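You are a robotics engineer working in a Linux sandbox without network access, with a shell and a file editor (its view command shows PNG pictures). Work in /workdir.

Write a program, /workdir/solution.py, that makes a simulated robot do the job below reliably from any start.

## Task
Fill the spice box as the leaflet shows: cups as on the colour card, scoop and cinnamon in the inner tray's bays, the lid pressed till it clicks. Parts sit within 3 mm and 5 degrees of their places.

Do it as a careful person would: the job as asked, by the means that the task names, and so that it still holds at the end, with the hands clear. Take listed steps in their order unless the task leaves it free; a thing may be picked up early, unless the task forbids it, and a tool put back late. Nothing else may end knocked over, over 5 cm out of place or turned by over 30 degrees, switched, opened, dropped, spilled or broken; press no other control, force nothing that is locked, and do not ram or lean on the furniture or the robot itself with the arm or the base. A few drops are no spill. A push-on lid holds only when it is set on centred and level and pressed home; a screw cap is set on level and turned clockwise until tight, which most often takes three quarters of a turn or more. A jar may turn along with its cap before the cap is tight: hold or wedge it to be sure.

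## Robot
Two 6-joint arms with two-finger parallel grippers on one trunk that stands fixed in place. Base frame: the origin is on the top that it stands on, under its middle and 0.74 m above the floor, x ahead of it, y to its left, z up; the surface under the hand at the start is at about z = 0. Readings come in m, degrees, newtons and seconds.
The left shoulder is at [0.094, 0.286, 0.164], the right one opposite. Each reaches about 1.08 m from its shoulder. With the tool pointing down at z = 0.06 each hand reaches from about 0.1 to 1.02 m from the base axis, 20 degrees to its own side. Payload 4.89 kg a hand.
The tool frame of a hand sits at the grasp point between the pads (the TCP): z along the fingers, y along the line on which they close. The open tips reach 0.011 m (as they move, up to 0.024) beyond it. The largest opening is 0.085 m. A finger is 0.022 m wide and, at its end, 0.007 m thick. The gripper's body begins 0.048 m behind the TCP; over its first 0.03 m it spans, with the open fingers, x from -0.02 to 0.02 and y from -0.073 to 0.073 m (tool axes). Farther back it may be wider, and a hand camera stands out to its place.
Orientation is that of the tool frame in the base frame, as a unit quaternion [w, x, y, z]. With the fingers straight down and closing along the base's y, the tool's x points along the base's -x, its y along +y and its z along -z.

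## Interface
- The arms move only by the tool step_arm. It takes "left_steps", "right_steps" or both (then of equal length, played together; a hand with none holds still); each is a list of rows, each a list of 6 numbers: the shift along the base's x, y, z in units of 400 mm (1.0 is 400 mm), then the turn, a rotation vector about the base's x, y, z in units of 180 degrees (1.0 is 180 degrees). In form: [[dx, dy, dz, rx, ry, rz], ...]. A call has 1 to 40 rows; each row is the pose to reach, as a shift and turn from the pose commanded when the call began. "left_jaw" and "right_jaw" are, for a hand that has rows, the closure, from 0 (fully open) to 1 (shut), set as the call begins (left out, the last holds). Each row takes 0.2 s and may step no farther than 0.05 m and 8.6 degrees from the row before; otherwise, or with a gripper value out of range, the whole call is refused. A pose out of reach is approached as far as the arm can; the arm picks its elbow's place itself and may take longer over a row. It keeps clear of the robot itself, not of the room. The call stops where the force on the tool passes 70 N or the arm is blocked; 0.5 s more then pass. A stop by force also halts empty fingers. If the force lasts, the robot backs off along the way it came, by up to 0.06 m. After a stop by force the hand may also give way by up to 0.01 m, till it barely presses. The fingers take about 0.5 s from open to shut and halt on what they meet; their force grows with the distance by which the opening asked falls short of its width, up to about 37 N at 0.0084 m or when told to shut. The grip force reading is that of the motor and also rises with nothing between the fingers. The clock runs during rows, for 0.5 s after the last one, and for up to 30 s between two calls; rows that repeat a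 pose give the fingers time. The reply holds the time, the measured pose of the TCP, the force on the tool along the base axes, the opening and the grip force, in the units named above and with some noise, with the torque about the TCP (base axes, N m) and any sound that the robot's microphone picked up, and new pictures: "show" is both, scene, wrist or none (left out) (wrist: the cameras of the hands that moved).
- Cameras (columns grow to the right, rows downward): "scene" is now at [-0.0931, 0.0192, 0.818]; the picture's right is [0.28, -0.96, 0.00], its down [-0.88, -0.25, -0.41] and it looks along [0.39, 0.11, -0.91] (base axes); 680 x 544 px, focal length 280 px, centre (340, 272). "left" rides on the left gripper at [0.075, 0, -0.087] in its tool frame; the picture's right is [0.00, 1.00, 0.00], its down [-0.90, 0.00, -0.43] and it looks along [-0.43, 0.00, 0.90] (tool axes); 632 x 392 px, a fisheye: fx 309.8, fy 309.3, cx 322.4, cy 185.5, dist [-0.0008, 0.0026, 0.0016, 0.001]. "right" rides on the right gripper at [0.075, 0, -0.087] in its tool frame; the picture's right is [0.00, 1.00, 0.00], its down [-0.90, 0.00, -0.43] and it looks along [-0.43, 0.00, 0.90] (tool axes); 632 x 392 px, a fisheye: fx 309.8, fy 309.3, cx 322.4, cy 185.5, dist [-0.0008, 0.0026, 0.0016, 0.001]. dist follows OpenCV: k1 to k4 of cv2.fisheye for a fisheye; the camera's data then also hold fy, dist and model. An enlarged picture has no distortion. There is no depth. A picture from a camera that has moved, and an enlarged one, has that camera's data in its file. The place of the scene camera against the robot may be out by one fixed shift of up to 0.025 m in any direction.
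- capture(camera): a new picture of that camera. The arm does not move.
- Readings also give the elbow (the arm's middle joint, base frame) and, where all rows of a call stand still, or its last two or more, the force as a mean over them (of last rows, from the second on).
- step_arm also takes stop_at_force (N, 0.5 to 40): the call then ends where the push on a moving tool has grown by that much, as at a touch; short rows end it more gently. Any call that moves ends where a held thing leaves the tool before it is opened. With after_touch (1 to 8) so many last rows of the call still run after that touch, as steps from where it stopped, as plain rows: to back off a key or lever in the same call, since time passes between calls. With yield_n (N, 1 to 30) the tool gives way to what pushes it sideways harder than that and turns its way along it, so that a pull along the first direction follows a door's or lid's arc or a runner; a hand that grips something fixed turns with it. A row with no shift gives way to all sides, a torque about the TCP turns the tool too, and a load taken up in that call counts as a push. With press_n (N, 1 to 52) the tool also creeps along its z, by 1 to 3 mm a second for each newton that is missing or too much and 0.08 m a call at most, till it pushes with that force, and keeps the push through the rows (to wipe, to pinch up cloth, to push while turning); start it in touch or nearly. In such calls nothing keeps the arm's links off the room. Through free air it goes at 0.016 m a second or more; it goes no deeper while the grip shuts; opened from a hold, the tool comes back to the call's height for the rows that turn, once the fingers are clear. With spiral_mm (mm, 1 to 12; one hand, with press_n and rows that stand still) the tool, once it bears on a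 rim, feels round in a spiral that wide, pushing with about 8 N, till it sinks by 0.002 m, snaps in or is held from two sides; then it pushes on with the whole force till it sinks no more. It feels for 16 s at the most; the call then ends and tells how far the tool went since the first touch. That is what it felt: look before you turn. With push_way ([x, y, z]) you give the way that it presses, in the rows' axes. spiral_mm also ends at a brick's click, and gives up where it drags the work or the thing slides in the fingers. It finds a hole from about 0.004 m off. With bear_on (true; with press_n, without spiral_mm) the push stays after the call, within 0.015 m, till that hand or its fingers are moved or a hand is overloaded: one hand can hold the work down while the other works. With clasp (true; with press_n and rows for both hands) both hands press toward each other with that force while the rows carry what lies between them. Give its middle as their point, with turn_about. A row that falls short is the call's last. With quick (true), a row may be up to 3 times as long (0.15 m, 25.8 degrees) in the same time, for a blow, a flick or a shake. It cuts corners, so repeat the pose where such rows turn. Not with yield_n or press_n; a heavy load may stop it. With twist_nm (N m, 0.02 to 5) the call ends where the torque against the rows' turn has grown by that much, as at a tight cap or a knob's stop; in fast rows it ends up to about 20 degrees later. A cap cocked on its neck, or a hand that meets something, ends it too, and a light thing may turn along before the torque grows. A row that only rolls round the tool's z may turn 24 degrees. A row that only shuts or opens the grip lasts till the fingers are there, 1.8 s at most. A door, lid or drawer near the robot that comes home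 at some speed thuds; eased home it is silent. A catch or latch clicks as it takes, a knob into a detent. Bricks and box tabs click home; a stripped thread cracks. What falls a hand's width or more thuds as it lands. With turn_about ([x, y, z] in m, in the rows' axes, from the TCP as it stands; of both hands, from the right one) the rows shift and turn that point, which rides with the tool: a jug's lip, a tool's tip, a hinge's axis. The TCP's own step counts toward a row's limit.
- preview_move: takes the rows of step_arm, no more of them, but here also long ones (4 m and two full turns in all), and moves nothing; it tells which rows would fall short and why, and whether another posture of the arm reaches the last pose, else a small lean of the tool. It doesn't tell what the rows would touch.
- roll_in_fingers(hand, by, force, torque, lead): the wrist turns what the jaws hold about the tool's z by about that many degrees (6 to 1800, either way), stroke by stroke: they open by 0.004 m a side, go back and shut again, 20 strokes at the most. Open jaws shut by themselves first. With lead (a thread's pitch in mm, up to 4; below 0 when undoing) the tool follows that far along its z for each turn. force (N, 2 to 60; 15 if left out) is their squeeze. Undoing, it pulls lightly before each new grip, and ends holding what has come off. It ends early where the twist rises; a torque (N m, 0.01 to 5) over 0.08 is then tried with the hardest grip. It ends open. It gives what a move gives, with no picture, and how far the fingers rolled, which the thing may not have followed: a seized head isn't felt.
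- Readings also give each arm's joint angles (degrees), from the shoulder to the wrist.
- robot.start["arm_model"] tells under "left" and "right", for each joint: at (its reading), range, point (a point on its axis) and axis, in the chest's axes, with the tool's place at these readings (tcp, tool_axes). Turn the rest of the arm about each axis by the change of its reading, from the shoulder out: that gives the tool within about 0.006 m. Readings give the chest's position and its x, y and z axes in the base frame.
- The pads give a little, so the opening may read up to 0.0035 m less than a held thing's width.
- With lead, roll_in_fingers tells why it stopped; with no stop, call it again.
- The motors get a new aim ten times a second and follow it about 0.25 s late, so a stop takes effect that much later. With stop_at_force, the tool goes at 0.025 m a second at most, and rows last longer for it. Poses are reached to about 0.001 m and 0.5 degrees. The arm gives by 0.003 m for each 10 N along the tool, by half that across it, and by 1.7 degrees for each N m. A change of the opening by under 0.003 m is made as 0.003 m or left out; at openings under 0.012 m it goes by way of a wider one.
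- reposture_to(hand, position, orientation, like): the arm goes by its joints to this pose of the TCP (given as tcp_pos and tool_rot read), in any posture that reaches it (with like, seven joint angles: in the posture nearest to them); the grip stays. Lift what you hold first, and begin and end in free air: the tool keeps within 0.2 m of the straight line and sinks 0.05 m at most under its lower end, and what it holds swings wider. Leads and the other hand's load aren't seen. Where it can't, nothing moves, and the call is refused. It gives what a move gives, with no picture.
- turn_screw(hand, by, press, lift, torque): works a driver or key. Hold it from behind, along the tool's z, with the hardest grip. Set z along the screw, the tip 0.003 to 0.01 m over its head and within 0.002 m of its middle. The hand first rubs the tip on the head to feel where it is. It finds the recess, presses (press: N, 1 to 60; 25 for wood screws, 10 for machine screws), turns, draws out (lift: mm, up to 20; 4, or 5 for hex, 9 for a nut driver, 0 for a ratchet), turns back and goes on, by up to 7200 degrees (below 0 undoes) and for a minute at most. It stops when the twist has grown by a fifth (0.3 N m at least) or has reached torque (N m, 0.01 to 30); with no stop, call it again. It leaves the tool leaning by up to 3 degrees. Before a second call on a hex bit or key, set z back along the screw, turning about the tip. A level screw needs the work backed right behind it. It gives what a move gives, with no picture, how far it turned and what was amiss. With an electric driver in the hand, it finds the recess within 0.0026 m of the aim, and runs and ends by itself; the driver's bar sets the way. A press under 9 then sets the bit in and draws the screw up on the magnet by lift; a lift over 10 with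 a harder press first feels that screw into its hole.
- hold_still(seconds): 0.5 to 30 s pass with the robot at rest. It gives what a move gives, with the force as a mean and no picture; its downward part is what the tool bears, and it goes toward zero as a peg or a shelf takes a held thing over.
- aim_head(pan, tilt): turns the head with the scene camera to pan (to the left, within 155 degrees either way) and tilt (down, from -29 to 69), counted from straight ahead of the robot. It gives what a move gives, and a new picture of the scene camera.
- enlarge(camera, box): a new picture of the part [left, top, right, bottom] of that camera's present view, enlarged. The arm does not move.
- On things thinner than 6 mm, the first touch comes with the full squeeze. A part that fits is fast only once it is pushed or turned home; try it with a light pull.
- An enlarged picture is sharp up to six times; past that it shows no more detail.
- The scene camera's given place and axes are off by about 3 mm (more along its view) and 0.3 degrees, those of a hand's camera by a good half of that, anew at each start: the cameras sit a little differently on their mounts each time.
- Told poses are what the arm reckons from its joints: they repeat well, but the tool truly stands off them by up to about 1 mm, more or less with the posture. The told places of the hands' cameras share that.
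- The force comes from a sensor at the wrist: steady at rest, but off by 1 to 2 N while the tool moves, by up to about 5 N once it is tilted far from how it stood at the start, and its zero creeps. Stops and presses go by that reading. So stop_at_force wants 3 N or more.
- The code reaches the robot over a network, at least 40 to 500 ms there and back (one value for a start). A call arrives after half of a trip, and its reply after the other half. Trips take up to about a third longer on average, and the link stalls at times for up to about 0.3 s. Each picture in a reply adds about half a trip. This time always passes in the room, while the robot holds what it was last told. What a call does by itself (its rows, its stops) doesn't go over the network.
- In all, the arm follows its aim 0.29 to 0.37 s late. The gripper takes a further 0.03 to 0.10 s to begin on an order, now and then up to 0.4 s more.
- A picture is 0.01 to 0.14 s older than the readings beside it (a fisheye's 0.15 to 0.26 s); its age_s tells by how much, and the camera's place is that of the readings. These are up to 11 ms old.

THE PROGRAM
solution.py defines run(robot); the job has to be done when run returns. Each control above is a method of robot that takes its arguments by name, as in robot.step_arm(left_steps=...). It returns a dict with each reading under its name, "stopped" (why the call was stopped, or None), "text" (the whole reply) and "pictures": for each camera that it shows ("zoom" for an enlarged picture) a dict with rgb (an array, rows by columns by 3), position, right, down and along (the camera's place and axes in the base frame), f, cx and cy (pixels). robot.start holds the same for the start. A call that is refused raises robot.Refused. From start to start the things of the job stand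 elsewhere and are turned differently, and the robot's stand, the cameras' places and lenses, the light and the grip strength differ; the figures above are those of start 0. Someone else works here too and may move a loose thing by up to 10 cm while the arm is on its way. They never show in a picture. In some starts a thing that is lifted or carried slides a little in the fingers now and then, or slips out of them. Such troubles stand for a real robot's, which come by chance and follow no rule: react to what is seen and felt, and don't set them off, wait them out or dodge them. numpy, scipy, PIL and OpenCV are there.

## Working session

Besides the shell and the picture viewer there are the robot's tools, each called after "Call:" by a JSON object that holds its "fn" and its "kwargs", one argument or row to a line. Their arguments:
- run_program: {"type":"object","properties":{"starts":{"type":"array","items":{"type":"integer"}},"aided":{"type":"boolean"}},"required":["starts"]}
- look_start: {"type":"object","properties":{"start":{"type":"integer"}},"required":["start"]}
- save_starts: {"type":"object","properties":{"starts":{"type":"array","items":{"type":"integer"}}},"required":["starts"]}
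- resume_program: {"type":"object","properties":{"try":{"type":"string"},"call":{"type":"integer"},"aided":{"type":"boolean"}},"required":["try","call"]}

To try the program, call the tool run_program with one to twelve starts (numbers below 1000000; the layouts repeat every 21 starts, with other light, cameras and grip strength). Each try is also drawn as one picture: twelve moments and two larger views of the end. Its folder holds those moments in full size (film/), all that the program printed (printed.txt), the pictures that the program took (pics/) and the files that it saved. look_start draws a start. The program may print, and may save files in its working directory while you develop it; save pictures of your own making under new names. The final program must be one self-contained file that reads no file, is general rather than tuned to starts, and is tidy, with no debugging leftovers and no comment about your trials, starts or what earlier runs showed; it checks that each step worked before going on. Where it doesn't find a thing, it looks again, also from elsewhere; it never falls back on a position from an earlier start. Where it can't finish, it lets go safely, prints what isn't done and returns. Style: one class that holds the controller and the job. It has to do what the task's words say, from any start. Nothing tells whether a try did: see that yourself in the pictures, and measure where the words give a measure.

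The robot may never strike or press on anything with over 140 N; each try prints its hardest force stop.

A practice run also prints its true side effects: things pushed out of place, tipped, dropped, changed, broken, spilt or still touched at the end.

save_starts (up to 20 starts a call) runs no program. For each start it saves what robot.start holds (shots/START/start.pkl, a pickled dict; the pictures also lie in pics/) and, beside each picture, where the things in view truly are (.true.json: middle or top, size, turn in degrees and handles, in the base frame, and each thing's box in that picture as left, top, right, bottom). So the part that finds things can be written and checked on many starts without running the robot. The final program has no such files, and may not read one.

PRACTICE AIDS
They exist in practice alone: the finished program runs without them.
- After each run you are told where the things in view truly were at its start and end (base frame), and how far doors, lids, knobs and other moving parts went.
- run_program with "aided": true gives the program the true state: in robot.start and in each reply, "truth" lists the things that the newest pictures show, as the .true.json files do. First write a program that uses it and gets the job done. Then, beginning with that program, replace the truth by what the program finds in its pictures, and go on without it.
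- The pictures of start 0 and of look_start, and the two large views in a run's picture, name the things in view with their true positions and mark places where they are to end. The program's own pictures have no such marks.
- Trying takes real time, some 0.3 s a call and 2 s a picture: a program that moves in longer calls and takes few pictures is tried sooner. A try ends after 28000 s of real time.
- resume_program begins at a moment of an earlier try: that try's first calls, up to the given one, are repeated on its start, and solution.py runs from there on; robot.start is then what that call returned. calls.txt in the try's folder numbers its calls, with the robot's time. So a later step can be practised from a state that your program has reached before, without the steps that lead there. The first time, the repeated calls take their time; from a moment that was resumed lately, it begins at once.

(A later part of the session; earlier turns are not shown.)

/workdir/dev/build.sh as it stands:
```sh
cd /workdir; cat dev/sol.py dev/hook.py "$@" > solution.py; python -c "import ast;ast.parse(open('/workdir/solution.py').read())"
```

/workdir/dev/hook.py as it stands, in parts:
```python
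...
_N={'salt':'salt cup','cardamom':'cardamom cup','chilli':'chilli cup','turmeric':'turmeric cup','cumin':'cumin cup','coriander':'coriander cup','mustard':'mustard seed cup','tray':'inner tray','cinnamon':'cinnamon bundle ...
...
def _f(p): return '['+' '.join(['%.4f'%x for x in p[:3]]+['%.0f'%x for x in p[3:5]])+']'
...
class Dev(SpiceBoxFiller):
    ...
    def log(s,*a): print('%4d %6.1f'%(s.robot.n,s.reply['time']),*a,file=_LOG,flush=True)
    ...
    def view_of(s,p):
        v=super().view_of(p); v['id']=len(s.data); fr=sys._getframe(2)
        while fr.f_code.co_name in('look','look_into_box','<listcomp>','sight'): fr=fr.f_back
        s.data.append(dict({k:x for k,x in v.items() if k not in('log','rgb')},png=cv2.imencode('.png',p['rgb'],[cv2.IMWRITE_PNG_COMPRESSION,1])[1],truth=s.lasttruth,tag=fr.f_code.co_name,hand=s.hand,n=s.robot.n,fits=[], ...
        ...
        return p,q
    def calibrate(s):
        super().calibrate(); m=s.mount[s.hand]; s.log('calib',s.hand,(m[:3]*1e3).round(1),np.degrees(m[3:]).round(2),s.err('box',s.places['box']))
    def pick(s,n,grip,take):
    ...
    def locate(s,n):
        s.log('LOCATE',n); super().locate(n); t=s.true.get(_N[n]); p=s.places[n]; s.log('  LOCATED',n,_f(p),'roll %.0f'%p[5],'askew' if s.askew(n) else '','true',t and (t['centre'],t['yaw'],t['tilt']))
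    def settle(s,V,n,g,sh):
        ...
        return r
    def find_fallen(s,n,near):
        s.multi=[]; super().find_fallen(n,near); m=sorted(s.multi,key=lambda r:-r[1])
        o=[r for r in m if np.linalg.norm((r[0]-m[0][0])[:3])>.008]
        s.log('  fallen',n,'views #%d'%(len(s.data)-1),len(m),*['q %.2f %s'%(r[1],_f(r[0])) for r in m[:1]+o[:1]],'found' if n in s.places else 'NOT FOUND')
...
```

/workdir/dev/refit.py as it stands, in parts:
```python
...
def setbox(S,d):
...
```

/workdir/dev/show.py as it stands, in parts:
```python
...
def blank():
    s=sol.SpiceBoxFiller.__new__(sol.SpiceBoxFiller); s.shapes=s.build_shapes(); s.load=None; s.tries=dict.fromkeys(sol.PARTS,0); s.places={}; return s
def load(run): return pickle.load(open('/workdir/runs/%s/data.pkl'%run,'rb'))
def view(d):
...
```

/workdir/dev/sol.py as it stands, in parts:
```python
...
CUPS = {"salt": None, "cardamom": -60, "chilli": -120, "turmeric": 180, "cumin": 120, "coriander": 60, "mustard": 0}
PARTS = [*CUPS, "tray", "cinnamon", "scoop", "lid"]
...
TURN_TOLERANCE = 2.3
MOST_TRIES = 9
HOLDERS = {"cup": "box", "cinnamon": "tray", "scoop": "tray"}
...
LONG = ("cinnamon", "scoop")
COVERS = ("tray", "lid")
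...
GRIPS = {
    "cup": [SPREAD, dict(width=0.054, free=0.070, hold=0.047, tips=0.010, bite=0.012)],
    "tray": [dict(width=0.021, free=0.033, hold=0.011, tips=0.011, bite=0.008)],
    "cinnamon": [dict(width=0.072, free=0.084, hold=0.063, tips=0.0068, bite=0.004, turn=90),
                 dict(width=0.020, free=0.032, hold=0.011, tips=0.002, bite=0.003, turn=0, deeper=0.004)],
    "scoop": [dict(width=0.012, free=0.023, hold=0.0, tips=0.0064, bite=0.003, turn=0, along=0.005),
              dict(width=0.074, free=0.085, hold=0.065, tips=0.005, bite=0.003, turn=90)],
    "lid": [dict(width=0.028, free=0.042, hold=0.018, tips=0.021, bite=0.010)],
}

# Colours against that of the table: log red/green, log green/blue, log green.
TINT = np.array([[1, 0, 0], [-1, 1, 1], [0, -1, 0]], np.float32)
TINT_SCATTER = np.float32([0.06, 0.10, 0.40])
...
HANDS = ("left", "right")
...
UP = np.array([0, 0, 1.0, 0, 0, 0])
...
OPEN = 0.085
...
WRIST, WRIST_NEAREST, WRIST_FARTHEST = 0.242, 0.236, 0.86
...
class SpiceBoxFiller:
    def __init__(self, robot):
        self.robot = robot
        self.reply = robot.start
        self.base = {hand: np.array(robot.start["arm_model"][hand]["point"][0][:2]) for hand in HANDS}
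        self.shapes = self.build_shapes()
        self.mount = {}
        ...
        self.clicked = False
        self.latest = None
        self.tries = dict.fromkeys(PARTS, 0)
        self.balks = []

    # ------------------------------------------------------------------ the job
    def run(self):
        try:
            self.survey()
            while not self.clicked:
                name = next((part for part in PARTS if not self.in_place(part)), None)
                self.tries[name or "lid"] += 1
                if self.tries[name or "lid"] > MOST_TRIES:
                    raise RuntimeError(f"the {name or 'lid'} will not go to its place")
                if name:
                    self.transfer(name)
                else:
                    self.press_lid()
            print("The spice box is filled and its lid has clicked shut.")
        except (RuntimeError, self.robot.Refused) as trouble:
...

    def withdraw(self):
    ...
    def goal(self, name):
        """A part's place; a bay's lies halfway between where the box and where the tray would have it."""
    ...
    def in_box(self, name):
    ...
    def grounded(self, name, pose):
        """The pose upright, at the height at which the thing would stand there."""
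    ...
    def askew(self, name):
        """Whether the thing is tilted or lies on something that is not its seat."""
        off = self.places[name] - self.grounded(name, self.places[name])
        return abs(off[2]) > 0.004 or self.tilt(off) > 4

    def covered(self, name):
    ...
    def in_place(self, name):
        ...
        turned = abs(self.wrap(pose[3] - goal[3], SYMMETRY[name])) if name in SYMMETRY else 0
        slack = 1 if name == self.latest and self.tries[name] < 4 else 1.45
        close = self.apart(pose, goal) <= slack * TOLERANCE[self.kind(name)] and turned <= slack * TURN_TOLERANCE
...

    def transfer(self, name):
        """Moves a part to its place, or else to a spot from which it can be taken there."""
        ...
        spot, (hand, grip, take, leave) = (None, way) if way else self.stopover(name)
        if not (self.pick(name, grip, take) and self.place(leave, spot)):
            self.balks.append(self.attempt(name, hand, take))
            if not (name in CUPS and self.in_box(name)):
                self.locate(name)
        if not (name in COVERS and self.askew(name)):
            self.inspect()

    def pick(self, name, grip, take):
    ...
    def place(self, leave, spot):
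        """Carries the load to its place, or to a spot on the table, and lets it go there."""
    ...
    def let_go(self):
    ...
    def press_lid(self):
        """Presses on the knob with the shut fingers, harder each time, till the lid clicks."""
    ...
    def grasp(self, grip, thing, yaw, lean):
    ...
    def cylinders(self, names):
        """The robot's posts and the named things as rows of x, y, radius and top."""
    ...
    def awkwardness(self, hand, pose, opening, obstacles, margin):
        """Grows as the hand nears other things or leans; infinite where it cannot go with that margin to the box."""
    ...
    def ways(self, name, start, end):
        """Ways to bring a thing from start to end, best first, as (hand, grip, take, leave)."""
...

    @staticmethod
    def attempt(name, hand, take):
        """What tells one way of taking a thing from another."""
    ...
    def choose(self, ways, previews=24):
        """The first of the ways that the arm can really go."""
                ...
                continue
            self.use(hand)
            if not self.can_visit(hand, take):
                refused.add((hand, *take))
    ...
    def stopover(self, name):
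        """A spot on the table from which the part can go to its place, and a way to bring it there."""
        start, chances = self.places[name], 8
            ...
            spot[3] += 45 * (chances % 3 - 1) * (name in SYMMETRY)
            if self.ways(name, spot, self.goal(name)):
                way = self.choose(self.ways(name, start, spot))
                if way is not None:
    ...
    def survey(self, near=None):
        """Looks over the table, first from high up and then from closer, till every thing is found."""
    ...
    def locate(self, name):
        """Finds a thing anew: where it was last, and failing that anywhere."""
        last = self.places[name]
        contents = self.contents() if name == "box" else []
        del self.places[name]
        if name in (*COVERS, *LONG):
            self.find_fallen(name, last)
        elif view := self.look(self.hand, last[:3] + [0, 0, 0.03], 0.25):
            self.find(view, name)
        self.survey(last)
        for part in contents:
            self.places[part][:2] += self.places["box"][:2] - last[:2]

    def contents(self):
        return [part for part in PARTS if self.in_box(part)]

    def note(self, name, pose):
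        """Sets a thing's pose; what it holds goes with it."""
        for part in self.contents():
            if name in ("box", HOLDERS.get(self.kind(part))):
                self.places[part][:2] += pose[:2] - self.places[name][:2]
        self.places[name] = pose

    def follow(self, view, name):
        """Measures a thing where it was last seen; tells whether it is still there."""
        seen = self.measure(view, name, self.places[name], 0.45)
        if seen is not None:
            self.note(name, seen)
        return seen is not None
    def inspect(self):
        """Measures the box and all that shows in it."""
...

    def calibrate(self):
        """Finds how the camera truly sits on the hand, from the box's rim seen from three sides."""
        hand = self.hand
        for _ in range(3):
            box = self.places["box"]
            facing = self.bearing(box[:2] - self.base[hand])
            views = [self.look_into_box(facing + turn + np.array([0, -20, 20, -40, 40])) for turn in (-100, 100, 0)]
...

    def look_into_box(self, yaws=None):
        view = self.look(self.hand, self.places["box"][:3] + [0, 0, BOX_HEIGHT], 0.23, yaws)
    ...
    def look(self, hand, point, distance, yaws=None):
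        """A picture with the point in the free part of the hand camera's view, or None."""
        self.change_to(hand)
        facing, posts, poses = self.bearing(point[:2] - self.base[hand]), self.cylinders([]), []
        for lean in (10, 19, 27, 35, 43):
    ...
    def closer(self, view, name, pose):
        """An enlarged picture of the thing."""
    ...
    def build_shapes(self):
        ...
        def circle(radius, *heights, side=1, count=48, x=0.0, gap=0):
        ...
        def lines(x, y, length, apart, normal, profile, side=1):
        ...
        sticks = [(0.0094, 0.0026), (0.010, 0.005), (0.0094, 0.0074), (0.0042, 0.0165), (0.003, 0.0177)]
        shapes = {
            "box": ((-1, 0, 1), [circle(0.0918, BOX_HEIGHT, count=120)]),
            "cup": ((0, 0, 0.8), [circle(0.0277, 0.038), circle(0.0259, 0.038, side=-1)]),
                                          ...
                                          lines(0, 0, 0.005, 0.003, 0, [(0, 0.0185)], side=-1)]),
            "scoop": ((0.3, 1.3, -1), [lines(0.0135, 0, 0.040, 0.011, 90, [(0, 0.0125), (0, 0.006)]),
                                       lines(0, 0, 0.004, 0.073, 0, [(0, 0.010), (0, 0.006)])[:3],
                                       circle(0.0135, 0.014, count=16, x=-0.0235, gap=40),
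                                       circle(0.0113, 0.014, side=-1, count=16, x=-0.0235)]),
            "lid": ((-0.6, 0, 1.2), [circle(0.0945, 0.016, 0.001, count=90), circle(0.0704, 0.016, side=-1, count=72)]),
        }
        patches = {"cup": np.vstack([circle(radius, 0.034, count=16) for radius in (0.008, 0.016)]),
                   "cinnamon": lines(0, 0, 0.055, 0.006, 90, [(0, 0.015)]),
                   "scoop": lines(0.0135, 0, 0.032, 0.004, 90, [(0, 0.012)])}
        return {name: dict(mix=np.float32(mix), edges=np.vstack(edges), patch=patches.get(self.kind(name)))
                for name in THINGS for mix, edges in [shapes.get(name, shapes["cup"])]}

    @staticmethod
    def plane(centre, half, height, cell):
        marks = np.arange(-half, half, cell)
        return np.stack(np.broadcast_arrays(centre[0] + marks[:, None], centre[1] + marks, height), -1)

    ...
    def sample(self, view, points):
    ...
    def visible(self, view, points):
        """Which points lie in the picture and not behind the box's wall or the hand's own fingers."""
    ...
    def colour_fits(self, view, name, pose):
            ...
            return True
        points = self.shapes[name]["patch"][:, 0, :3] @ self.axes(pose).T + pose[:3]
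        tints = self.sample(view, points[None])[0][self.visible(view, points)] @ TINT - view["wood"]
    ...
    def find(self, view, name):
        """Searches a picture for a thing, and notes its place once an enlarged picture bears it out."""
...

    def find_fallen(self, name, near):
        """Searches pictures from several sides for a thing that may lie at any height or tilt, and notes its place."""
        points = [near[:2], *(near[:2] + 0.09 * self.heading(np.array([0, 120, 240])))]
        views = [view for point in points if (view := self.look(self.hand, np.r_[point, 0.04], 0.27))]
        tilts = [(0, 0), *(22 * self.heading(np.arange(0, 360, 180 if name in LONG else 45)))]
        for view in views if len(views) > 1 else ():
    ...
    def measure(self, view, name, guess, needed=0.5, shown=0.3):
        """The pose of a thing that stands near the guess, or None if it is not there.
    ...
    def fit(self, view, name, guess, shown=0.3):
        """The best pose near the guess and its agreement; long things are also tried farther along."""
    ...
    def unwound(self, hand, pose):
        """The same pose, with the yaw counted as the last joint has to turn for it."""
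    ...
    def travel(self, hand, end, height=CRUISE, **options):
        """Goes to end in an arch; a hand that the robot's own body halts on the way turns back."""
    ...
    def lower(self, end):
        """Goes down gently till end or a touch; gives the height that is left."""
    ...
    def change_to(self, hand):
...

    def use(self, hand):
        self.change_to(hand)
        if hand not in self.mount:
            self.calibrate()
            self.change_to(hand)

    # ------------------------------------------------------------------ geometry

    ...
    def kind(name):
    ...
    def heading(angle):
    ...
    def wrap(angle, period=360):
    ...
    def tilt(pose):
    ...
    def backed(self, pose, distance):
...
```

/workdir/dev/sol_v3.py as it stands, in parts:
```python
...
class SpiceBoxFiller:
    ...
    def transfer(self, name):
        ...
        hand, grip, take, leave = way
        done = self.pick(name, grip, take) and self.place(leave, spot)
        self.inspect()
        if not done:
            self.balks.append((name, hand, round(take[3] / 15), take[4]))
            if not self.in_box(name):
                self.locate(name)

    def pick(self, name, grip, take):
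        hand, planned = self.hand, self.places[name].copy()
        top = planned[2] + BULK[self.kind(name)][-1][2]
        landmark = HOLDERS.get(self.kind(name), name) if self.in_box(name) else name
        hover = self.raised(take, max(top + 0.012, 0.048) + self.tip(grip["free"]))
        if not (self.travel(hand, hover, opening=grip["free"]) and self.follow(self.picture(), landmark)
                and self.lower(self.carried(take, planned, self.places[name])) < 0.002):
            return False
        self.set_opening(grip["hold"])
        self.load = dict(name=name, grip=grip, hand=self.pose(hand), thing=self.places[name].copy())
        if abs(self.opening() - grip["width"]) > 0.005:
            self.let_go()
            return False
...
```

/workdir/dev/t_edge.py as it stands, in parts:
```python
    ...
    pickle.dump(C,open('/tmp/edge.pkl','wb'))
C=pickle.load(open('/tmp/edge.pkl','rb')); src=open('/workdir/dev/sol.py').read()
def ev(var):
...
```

View /workdir/pics/flip.png

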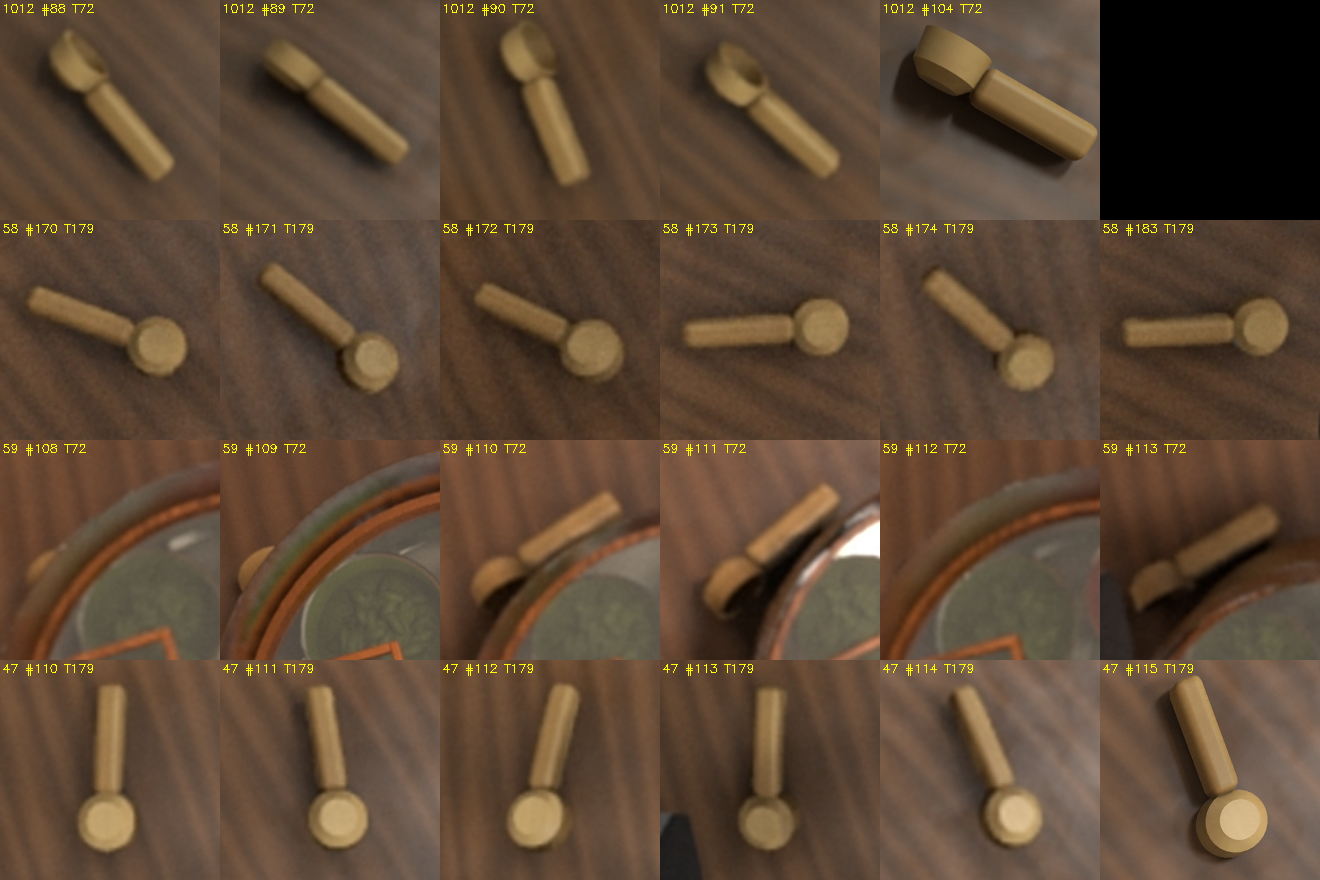

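```bash
cd /workdir
python - <<'E'
s=open('dev/sol.py').read()
def rep(a,b,n=1):
    global s
    assert s.count(a)==n,(s.count(a),a); s=s.replace(a,b)
rep('''        self.latest = None
''','''        self.upturned = False
        self.latest = None
''')
rep('''            self.survey()
            while''','''            self.survey()
            for hand in ("right", "left"):
                self.calibrate(hand)
            while''')
rep('''    def calibrate(self):
        """Finds how the camera truly sits on the hand, from the box's rim seen from three sides."""
        hand = self.hand
        for _ in range(3):
            box = self.places["box"]
''','''    def calibrate(self, hand):
        """Finds how the camera truly sits on the hand, from the empty box's rim seen from three sides."""
        for _ in range(3):
            self.change_to(hand)
            box = self.places["box"]
''')
rep('''
    def use(self, hand):
        self.change_to(hand)
        if hand not in self.mount:
            self.calibrate()
            self.change_to(hand)
''','')
rep('            self.use(hand)\n','            self.change_to(hand)\n')
rep('self.shapes[name]','self.shape(name)',5)
rep('''        shapes = {
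''','''        handle = lines(0.0135, 0, 0.040, 0.011, 90, [(0, 0.0125), (0, 0.006)])
        shapes = {
''')
rep('''[lines(0.0135, 0, 0.040, 0.011, 90, [(0, 0.0125), (0, 0.006)]),
                                       lines(0, 0, 0.004, 0.073, 0, [(0, 0.010), (0, 0.006)])[:3],
''','''[handle, lines(0, 0, 0.004, 0.073, 0, [(0, 0.010), (0, 0.006)])[:3],
''')
rep('''            "lid": ((-0.6''','''            "any scoop": ((0.3, 1.3, -1), [handle, lines(0, 0, 0.004, 0.0725, 0, [(0, 0.011), (0, 0.006)])]),
            "lid": ((-0.6''')
rep('''        patches = {"cup": np.vstack([circle(radius, 0.034, count=16) for radius in (0.008, 0.016)]),
                   "cinnamon": lines(0, 0, 0.055, 0.006, 90, [(0, 0.015)]),
                   "scoop": lines(0.0135, 0, 0.032, 0.004, 90, [(0, 0.012)])}
        return {name: dict(mix=np.float32(mix), edges=np.vstack(edges), patch=patches.get(self.kind(name)))
                for name in THINGS for mix, edges in [shapes.get(name, shapes["cup"])]}
''','''        patches = {"cup": np.vstack([circle(radius, 0.034, count=16) for radius in (0.008, 0.016)]),
                   "cinnamon": lines(0, 0, 0.055, 0.006, 90, [(0, 0.015)]),
                   **dict.fromkeys(("scoop", "any scoop"), lines(0.0135, 0, 0.032, 0.004, 90, [(0, 0.012)]))}
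        return {name: dict(mix=np.float32(mix), edges=np.vstack(edges), patch=patches.get(self.kind(name)))
                for name in (*THINGS, "any scoop") for mix, edges in [shapes.get(name, shapes["cup"])]}

    def shape(self, name):
        """A scoop that may not be face up is known only by what looks alike from all sides: its handle and its ends."""
        return self.shapes["any scoop" if name == "scoop" and self.upturned else name]
''')
open('dev/sol.py','w').write(s)
E
sed -i 's/s.places={}; return s/s.places={}; s.upturned=False; return s/' dev/show.py
cat > dev/t_flip.py <<'E'
# offline: find_fallen with the loose scoop on logged locate views; upright model's agreement on enlarged views
import sys,glob,os; sys.path.insert(0,'/workdir/dev')
import show,refit,sol,numpy as np
from multiprocessing import Pool
def one(run):
    out=[]; log=open('/workdir/runs/%s/log.txt'%run).read()
    ids=[int(l.split('#')[1].split()[0]) for l in log.splitlines() if 'fallen scoop' in l]
    if not ids: return out
    D=show.load(run); S=show.blank(); S.hand='right'
    for i in ids:
        ds=[d for d in D[i-3:i+1] if d.get('model')=='fisheye']; V=[show.view(d) for d in ds]
        for v in V:
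            grid=S.plane(v['position'],.3,0,.005); refit.setbox(S,v); t=S.sample(v,grid)[S.visible(v,grid)]@sol.TINT; w=t[(t[:,0]>.12)&(t[:,0]<.5)]; v['wood']=np.median(w,0)
        t=next((t for d in ds if (t:=refit.tp(d,'scoop')) is not None),None); r='%s #%d T%d z%d'%(run,i,t[4],t[2]*1e3)
        for up in (False,True):
            it=iter(V); S.look=lambda *a:next(it,None); S.upturned=up; refit.setbox(S,ds[0]); M=[]; f=sol.SpiceBoxFiller.settle
            S.settle=lambda *a:(M.append(f(S,*a)),M[-1])[1]; S.find_fallen('scoop',t); M.sort(key=lambda m:-m[1])
            ok=lambda p:np.hypot(*(p-t)[:2])<.008 and abs(S.wrap(p[3]-t[3]))<12
            p=S.places.get('scoop'); r+=' | good %.2f bad %.2f '%(max([q for p_,q in M if ok(p_)]+[0]),max([q for p_,q in M if not ok(p_)]+[0]))+('none' if p is None else 'e(%.0f %.0f z%.0f %.0f p%.0f)'%(*(p-t)[:2]*1e3,p[2]*1e3,S.wrap(p[3]-t[3]),p[4]))
        out.append(r)
    del S.settle; S.upturned=False
    for d in D:
        t=refit.tp(d,'scoop')
        if d.get('model')!='fisheye' and t is not None and t[4]>40 and any(f[1]=='scoop' for f in d['fits']):
            refit.setbox(S,d); out.append('   zoom #%d T%d upright q %.2f'%(d['id'],t[4],S.fit(show.view(d),'scoop',t*[1,1,0,1,0,0],.8)[1]))
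    return out
if __name__=='__main__':
    for o in Pool(2).imap(one,[os.path.basename(p) for g in sys.argv[1:] for p in sorted(glob.glob('/workdir/runs/'+g))]):
        for r in o: print(r,flush=True)
E
time python dev/t_flip.py 028_start1012 '027_*' '026_*' 024_start42 '025_*' 2>&1 | cut -c1-170
```

```text
028_start1012 #91 T72 z-7 | good 0.37 bad 0.27 none | good 0.54 bad 0.21 e(1 1 z0 1 p0)
   zoom #94 T72 upright q 0.36
   zoom #104 T72 upright q 0.41
027_start25 #177 T4 z45 | good 0.78 bad 0.26 e(0 0 z49 -0 p-3) | good 0.95 bad 0.57 e(-0 1 z51 0 p1)
027_start25 #190 T0 z45 | good 0.87 bad 0.28 e(1 1 z45 -0 p0) | good 0.93 bad 0.44 e(0 1 z48 1 p5)
027_start42 #131 T0 z0 | good 0.71 bad 0.34 e(0 -2 z0 -0 p0) | good 0.50 bad 0.50 e(1 -2 z3 0 p5)
027_start42 #139 T5 z45 | good 0.87 bad 0.26 e(-1 -2 z50 0 p-5) | good 0.71 bad 0.50 e(-1 -0 z50 1 p0)
027_start44 #111 T29 z40 | good 0.57 bad 0.39 e(0 -5 z59 -3 p-22) | good 0.71 bad 0.52 e(-0 -3 z62 -1 p-17)
027_start44 #124 T4 z45 | good 0.77 bad 0.30 e(-0 -2 z50 -0 p-4) | good 0.93 bad 0.47 e(-1 -1 z52 1 p1)
027_start45 #138 T5 z45 | good 0.75 bad 0.25 e(1 -0 z50 -0 p-4) | good 0.61 bad 0.50 e(1 4 z46 4 p13)
027_start45 #151 T0 z50 | good 0.83 bad 0.24 e(0 0 z52 -0 p1) | good 0.93 bad 0.33 e(0 1 z54 0 p5)
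027_start49 #133 T3 z48 | good 0.76 bad 0.43 e(-0 -2 z52 -0 p-4) | good 0.96 bad 0.46 e(-1 -1 z53 -0 p0)
027_start49 #146 T0 z45 | good 0.78 bad 0.33 e(-1 -1 z45 -0 p0) | good 0.96 bad 0.48 e(-1 -0 z45 1 p0)
027_start55 #94 T8 z48 | good 0.73 bad 0.48 e(-2 -1 z51 -1 p-1) | good 0.90 bad 0.42 e(-2 1 z54 1 p4)
027_start55 #107 T4 z45 | good 0.76 bad 0.25 e(-1 -1 z45 -1 p0) | good 0.95 bad 0.51 e(-1 -0 z51 0 p0)
027_start58 #165 T7 z44 | good 0.84 bad 0.26 e(0 -2 z50 0 p-6) | good 0.96 bad 0.52 e(-0 -1 z52 1 p-2)
027_start58 #173 T179 z-1 | good 0.49 bad 0.32 none | good 0.88 bad 0.51 e(0 -2 z0 0 p0)
   zoom #184 T179 upright q 0.41
026_start25 #103 T0 z0 | good 0.75 bad 0.29 e(1 0 z0 0 p0) | good 0.96 bad 0.62 e(1 0 z0 0 p0)
026_start42 #118 T0 z0 | good 0.83 bad 0.37 e(-1 -1 z0 -0 p0) | good 0.79 bad 0.32 e(-1 -1 z0 -0 p0)
026_start47 #113 T179 z-1 | good 0.50 bad 0.27 e(-1 -1 z0 0 p0) | good 0.94 bad 0.48 e(-1 -0 z0 0 p0)
   zoom #115 T179 upright q 0.44
   zoom #117 T179 upright q 0.39
   zoom #126 T179 upright q 0.58
   zoom #137 T179 upright q 0.42
026_start57 #133 T0 z0 | good 0.83 bad 0.28 e(-0 0 z0 0 p0) | good 0.96 bad 0.46 e(-0 1 z0 0 p0)
026_start58 #115 T0 z0 | good 0.64 bad 0.41 e(-0 -2 z0 0 p0) | good 0.90 bad 0.62 e(-1 -1 z0 -1 p0)
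026_start59 #113 T72 z-7 | good 0.00 bad 0.36 none | good 0.72 bad 0.45 e(1 -1 z5 -0 p7)
   zoom #109 T72 upright q 0.16
   zoom #116 T72 upright q 0.35
   zoom #127 T72 upright q 0.28
025_start0 #80 T0 z16 | good 0.89 bad 0.48 e(-1 -0 z18 2 p-1) | good 0.88 bad 0.33 e(-2 -1 z20 0 p4)
025_start0 #85 T0 z16 | good 0.89 bad 0.51 e(0 -0 z17 1 p-1) | good 0.89 bad 0.39 e(-1 -1 z19 0 p4)
025_start0 #146 T0 z0 | good 0.85 bad 0.58 e(0 0 z0 0 p0) | good 0.80 bad 0.50 e(1 -0 z4 2 p6)
025_start12 #77 T91 z-3 | good 0.34 bad 0.31 none | good 0.83 bad 0.70 e(-0 1 z9 1 p6)
   zoom #82 T91 upright q 0.30
025_start3 #81 T0 z8 | good 0.65 bad 0.41 e(-1 -1 z9 0 p2) | good 0.67 bad 0.75 e(11 21 z11 179 p6)
025_start3 #87 T0 z0 | good 0.61 bad 0.27 e(-0 0 z0 -0 p0) | good 0.50 bad 0.25 e(-0 0 z0 0 p0)
025_start3 #140 T0 z0 | good 0.67 bad 0.25 e(-2 0 z0 0 p0) | good 0.63 bad 0.29 e(-2 1 z0 0 p0)
025_start4 #82 T179 z-1 | good 0.42 bad 0.33 none | good 0.87 bad 0.47 e(-0 -2 z1 -1 p-7)
025_start4 #127 T179 z-1 | good 0.52 bad 0.28 e(-1 -2 z-0 -1 p-6) | good 0.96 bad 0.28 e(-1 -1 z0 0 p0)
   zoom #129 T179 upright q 0.42
   zoom #132 T179 upright q 0.49
   zoom #140 T179 upright q 0.46
   zoom #143 T179 upright q 0.46
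   zoom #151 T179 upright q 0.41
025_start6 #61 T0 z0 | good 0.77 bad 0.47 e(-1 -1 z0 1 p0) | good 0.67 bad 0.56 e(-1 -1 z8 1 p-26)
025_start6 #120 T7 z6 | good 0.74 bad 0.23 e(-0 -1 z12 2 p-5) | good 0.81 bad 0.33 e(-1 -0 z13 -0 p-2)
real	6m1.817s
user	11m32.867s
sys	0m5.386s
```

```bash
cd /workdir; python - <<'E'
s=open('dev/sol.py').read()
def rep(a,b,n=1):
    global s
    assert s.count(a)==n,(s.count(a),a); s=s.replace(a,b)
rep('MOST_TRIES = 9','MOST_TRIES = 12')
rep('''        self.tries = dict.fromkeys(PARTS, 0)
''','''        self.tries = dict.fromkeys(PARTS, 0)
        self.placings = dict.fromkeys(PARTS, 0)
''')
rep('name == self.latest and self.tries[name] < 4','name == self.latest and self.placings[name] < 4')
rep('''        return abs(off[2]) > 0.004 or self.tilt(off) > 4
''','''        return abs(off[2]) > 0.004 or self.tilt(off) > 4 or name in self.upturned
''')
rep('''        """Whether the thing is tilted or lies on something that is not its seat."""''',
'''        """Whether the thing is tilted, is upturned or lies on something that is not its seat."""''')
rep('        self.upturned = False\n','        self.upturned = set()\n')
rep('''self.shapes["any scoop" if name == "scoop" and self.upturned else name]''','''self.shapes["any scoop" if name in self.upturned else name]''')
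rep('''                if name:
                    self.transfer(name)
                else:
                    self.press_lid()
''','''                if name is None:
                    self.press_lid()
                elif name in self.upturned and (way := self.choose(self.rolls(name, self.places[name]))):
                    self.roll_over(name, *way)
                else:
                    self.transfer(name)
''')
rep('''        if not (self.pick(name, grip, take) and self.place(leave, spot)):
            self.balks.append(self.attempt(name, hand, take))
            if not (name in CUPS and self.in_box(name)):
                self.locate(name)
        if not (name in COVERS and self.askew(name)):
            self.inspect()
''','''        done = self.pick(name, grip, take) and self.place(leave, spot)
        self.placings[name] += done and spot is None
        if not done:
            self.balks.append(self.attempt(name, hand, take))
        if name in self.upturned or not (done or (name in CUPS and self.in_box(name))):
            self.locate(name)
        if not (name in COVERS and self.askew(name)):
            self.inspect()

    def roll_over(self, name, hand, grip, take, leave):
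        """Rolls a long thing onto its next side, always the same way round."""
        if self.pick(name, grip, take):
            if self.travel(hand, leave + 0.015 * UP, 0.04):
                self.lower(leave)
            self.let_go()
        else:
            self.balks.append(self.attempt(name, hand, take))
        self.locate(name)
''')
rep('''    @staticmethod
    def attempt(''','''    def rolls(self, name, pose):
        """Ways to take a long thing on the table by its ends, and to put it back with the hand leaning over."""
        grip, pose = GRIPS[name][1], self.grounded(name, pose)
        obstacles = self.cylinders([other for other in self.places if other not in (name, "box")])
        found = []
        for hand in HANDS:
            for turn, leans in ROLLS.items():
                take, leave = (self.unwound(hand, self.grasp(grip, pose, pose[3] + turn, lean)) for lean in leans)
                cost = sum(self.awkwardness(hand, end, OPEN, obstacles, 0.002) for end in (take, leave))
                if cost < np.inf and all(self.over_table(self.backed(end, WRIST)) for end in (take, leave)):
                    cost += 40 * (hand != self.hand) + 60 * self.balks.count(self.attempt(name, hand, take))
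                    found.append((cost, (hand, grip, take, leave)))
        return [way for _, way in sorted(found, key=lambda entry: entry[0])]

    @staticmethod
    def over_table(pose):
        """Whether the place is clear of the card and the leaflet at the back, and of the wall at the side."""
        return pose[0] < 0.52 and pose[1] > -0.55

    @staticmethod
    def attempt(''')
rep('''            if self.ways(name, spot, self.goal(name)):
''','''            if self.rolls(name, spot) if name in self.upturned else self.ways(name, spot, self.goal(name)):
''')
rep('''        """A spot on the table from which the part can go to its place, and a way to bring it there."""''',
'''        """A spot on the table from which the part can go on, and a way to bring it there."""''')
rep('''dict(width=0.074, free=0.085, hold=0.065, tips=0.005, bite=0.003, turn=90)]''','''dict(width=0.074, free=0.085, hold=0.065, tips=0.003, bite=0.003, turn=90)]''')
rep('''hold=0.018, tips=0.021, bite=0.010)],
}
''','''hold=0.018, tips=0.021, bite=0.010)],
}
# To roll the scoop over: for each turn of the hand on it, the lean to take it and the lean to leave it.
ROLLS = {90: (-25, 50), -90: (50, -25)}
''')
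rep('''        last = self.places[name]
        contents = self.contents() if name == "box" else []
        del self.places[name]
        if name in (*COVERS, *LONG):
            self.find_fallen(name, last)
        elif view := self.look(self.hand, last[:3] + [0, 0, 0.03], 0.25):
            self.find(view, name)
        self.survey(last)
        for part in contents:
            self.places[part][:2] += self.places["box"][:2] - last[:2]
''','''        contents = self.contents() if name == "box" else []
        last = self.places.pop(name)
        self.upturned.discard(name)
        if name in (*COVERS, *LONG):
            views = self.look_round(last)
            self.find_fallen(views, name)
            if name == "scoop" and name not in self.places:
                self.upturned.add(name)
                self.find_fallen(views, name)
        elif view := self.look(self.hand, last[:3] + [0, 0, 0.03], 0.25):
            self.find(view, name)
        self.survey(last)
        for part in contents:
            self.places[part][:2] += self.places["box"][:2] - last[:2]
        if name == "scoop":
            self.check_face(name)

    def check_face(self, name):
        """Notes from a close look whether the scoop's open bowl faces up."""
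        pose = self.places[name]
        view = self.look(self.hand, pose[:3], 0.22)
        self.upturned.discard(name)
        if not view or self.measure(self.closer(view, name, pose), name, pose, 0.7) is None:
            self.upturned.add(name)
''')
rep('''    def find_fallen(self, name, near):
        """Searches pictures from several sides for a thing that may lie at any height or tilt, and notes its place."""
        points = [near[:2], *(near[:2] + 0.09 * self.heading(np.array([0, 120, 240])))]
        views = [view for point in points if (view := self.look(self.hand, np.r_[point, 0.04], 0.27))]
''','''    def find_fallen(self, views, name):
        """Searches pictures from several sides for a thing that may lie at any height or tilt, and notes its place."""
''')
rep('''    def look_into_box(self''','''    def look_round(self, place):
        points = [place[:2], *(place[:2] + 0.09 * self.heading(np.array([0, 120, 240])))]
        return [view for point in points if (view := self.look(self.hand, np.r_[point, 0.04], 0.27))]

    def look_into_box(self''')
open('dev/sol.py','w').write(s)
s=open('dev/hook.py').read()
rep('''    def calibrate(s):
        super().calibrate();''','''    def roll_over(s,n,h,g,take,leave): s.log('ROLL',_f(take),_f(leave)); super().roll_over(n,h,g,take,leave)
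    def calibrate(s,h):
        super().calibrate(h);''')
rep('''def find_fallen(s,n,near):
        s.multi=[]; super().find_fallen(n,near);''','''def find_fallen(s,V,n):
        s.multi=[]; super().find_fallen(V,n);''')
rep("'askew' if s.askew(n) else ''","'UPTURNED' if n in s.upturned else 'askew' if s.askew(n) else ''")
rep("in('look','look_into_box',","in('look','look_into_box','look_round',")
open('dev/hook.py','w').write(s)
E
sed -i 's/s.upturned=False/s.upturned=set()/' dev/show.py
cat > dev/drill2.py <<'E'

# ---- dev: rolls the upright scoop over and on, till it is upright again (twice)
_Dev=Dev
class Dev(_Dev):
    def run(s):
        res=[]; n='scoop'; s.survey(); s.calibrate('left'); s.calibrate('right')
        for c in [c for c in CUPS]: pass
        try:
            for k in range(9):
                if k in(0,): s.upturned.add(n)
                if n not in s.upturned: break
                if way:=s.choose(s.rolls(n,s.places[n])): s.roll_over(n,*way); a='R'
                else:
                    up=k==0; s.transfer(n); a='S'
                    if up: s.upturned.add(n)
                res.append('%s%d%s'%(a,s.true[_N[n]]['tilt'],'u' if n in s.upturned else ''))
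        except RuntimeError as e: res.append('FAIL %s'%e)
        print(' '.join(res)); s.withdraw()
    def score(s): return ''
E
sh dev/build.sh dev/drill2.py; awk 'length>120{print FNR": "length": "$0}' dev/sol.py
```

```text
(no output)
```

Call:
{"fn": "run_program", "kwargs": {
  "starts": [1008,1011,1012],
  "aided": true
}}

```text
start 1008: the program ran to its end; ended at 537 s after 276 calls; force stops 0; side effects: none; picture: runs/029_start1008/film.png
truly, at the start (base frame, m): spice box middle [0.273, 0.119, 0.037], turned -95.0 degrees; salt cup middle [0.455, 0.379, 0.019], turned 13.0 degrees; turmeric cup middle [0.44, 0.511, 0.019], turned 155.0 degrees; chilli cup middle [0.466, 0.179, 0.019], turned -10.0 degrees; cardamom cup middle [0.294, 0.419, 0.019], turned -36.0 degrees; mustard seed cup middle [0.466, 0.278, 0.019], turned 59.0 degrees; coriander cup middle [0.251, 0.31, 0.019], turned -68.0 degrees; cumin cup middle [0.111, 0.28, 0.019], turned 176.0 degrees; inner tray middle [0.175, -0.142, 0.014], turned 11.0 degrees; spice scoop middle [0.479, -0.249, 0.007], turned 157.0 degrees; cinnamon bundle middle [0.424, -0.153, 0.009], turned -165.0 degrees; spice box lid middle [0.473, 0.01, 0.02], turned -90.0 degrees; spice box leaflet middle [0.662, 0.347, 0.133], turned -89.0 degrees; colour card middle [0.682, -0.035, 0.124], turned -90.0 degrees
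truly, at the end (base frame, m): spice box middle [0.273, 0.119, 0.037], turned -95.0 degrees; salt cup middle [0.455, 0.379, 0.019], turned 13.0 degrees; turmeric cup middle [0.44, 0.511, 0.019], turned 155.0 degrees; chilli cup middle [0.466, 0.179, 0.019], turned -10.0 degrees; cardamom cup middle [0.294, 0.419, 0.019], turned -36.0 degrees; mustard seed cup middle [0.466, 0.278, 0.019], turned 59.0 degrees; coriander cup middle [0.251, 0.31, 0.019], turned -68.0 degrees; cumin cup middle [0.111, 0.28, 0.019], turned 176.0 degrees; inner tray middle [0.175, -0.142, 0.014], turned 11.0 degrees; spice scoop middle [0.422, -0.261, 0.007], turned -167.0 degrees; cinnamon bundle middle [0.424, -0.153, 0.009], turned -165.0 degrees; spice box lid middle [0.473, 0.01, 0.02], turned -90.0 degrees
R72u R179u S179u R72u R0
END  {}

start 1011: the program ran to its end; ended at 519 s after 380 calls; force stops 0; side effects: none; picture: runs/029_start1011/film.png
truly, at the start (base frame, m): spice box middle [0.286, 0.109, 0.037], turned -88.0 degrees; salt cup middle [0.372, 0.453, 0.019], turned 177.0 degrees; turmeric cup middle [0.218, 0.413, 0.019], turned 118.0 degrees; chilli cup middle [0.478, 0.461, 0.019], turned 154.0 degrees; cardamom cup middle [0.475, 0.188, 0.019], turned 65.0 degrees; mustard seed cup middle [0.442, 0.328, 0.019], turned -73.0 degrees; coriander cup middle [0.242, 0.309, 0.019], turned 54.0 degrees; cumin cup middle [0.126, 0.27, 0.019], turned -46.0 degrees; inner tray middle [0.167, -0.106, 0.014], turned -85.0 degrees; spice scoop middle [0.093, -0.267, 0.007], turned 4.0 degrees; cinnamon bundle middle [0.374, -0.291, 0.009], turned -83.0 degrees; spice box lid middle [0.455, -0.119, 0.02], turned -91.0 degrees; spice box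 leaflet middle [0.649, 0.342, 0.133], turned -92.0 degrees; colour card middle [0.682, -0.085, 0.124], turned -90.0 degrees
truly, at the end (base frame, m): spice box middle [0.286, 0.109, 0.037], turned -88.0 degrees; salt cup middle [0.372, 0.453, 0.019], turned 177.0 degrees; turmeric cup middle [0.218, 0.413, 0.019], turned 118.0 degrees; chilli cup middle [0.478, 0.461, 0.019], turned 154.0 degrees; cardamom cup middle [0.475, 0.188, 0.019], turned 65.0 degrees; mustard seed cup middle [0.442, 0.328, 0.019], turned -73.0 degrees; coriander cup middle [0.242, 0.309, 0.019], turned 54.0 degrees; cumin cup middle [0.126, 0.27, 0.019], turned -46.0 degrees; inner tray middle [0.167, -0.106, 0.014], turned -85.0 degrees; spice scoop middle [0.416, -0.429, 0.007], turned -175.0 degrees; cinnamon bundle middle [0.374, -0.291, 0.009], turned -83.0 degrees; spice box lid middle [0.455, -0.119, 0.02], turned -91.0 degrees
S0u R72u R179u S179u S179u S179u R0
END  {}

start 1012: the program ran to its end; ended at 213 s after 176 calls; force stops 0; side effects: none; picture: runs/029_start1012/film.png
truly, at the start (base frame, m): spice box middle [0.298, 0.1, 0.037], turned -90.0 degrees; salt cup middle [0.294, 0.276, 0.019], turned 70.0 degrees; turmeric cup middle [0.257, 0.591, 0.019], turned -16.0 degrees; chilli cup middle [0.421, 0.422, 0.019], turned -140.0 degrees; cardamom cup middle [0.445, 0.283, 0.019], turned -105.0 degrees; mustard seed cup middle [0.31, 0.434, 0.019], turned -102.0 degrees; coriander cup middle [0.196, 0.332, 0.019], turned 116.0 degrees; cumin cup middle [0.143, 0.199, 0.019], turned 125.0 degrees; inner tray middle [0.206, -0.146, 0.014], turned 175.0 degrees; spice scoop middle [0.251, -0.312, 0.007], turned 100.0 degrees;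 cinnamon bundle middle [0.515, -0.26, 0.009], turned -24.0 degrees; spice box lid middle [0.447, -0.089, 0.02], turned -94.0 degrees; colour card middle [0.682, -0.085, 0.124], turned -90.0 degrees; spice box leaflet middle [0.644, 0.299, 0.133], turned -85.0 degrees
truly, at the end (base frame, m): spice box middle [0.298, 0.1, 0.037], turned -90.0 degrees; salt cup middle [0.294, 0.276, 0.019], turned 70.0 degrees; turmeric cup middle [0.257, 0.591, 0.019], turned -16.0 degrees; chilli cup middle [0.421, 0.422, 0.019], turned -140.0 degrees; cardamom cup middle [0.445, 0.283, 0.019], turned -105.0 degrees; mustard seed cup middle [0.31, 0.434, 0.019], turned -102.0 degrees; coriander cup middle [0.196, 0.332, 0.019], turned 116.0 degrees; cumin cup middle [0.143, 0.199, 0.019], turned 125.0 degrees; inner tray middle [0.206, -0.146, 0.014], turned 175.0 degrees; spice scoop middle [0.416, -0.301, 0.007], turned -171.0 degrees; cinnamon bundle middle [0.515, -0.26, 0.009], turned -24.0 degrees; spice box lid middle [0.447, -0.089, 0.02], turned -94.0 degrees
S0u S0
END  {}
```

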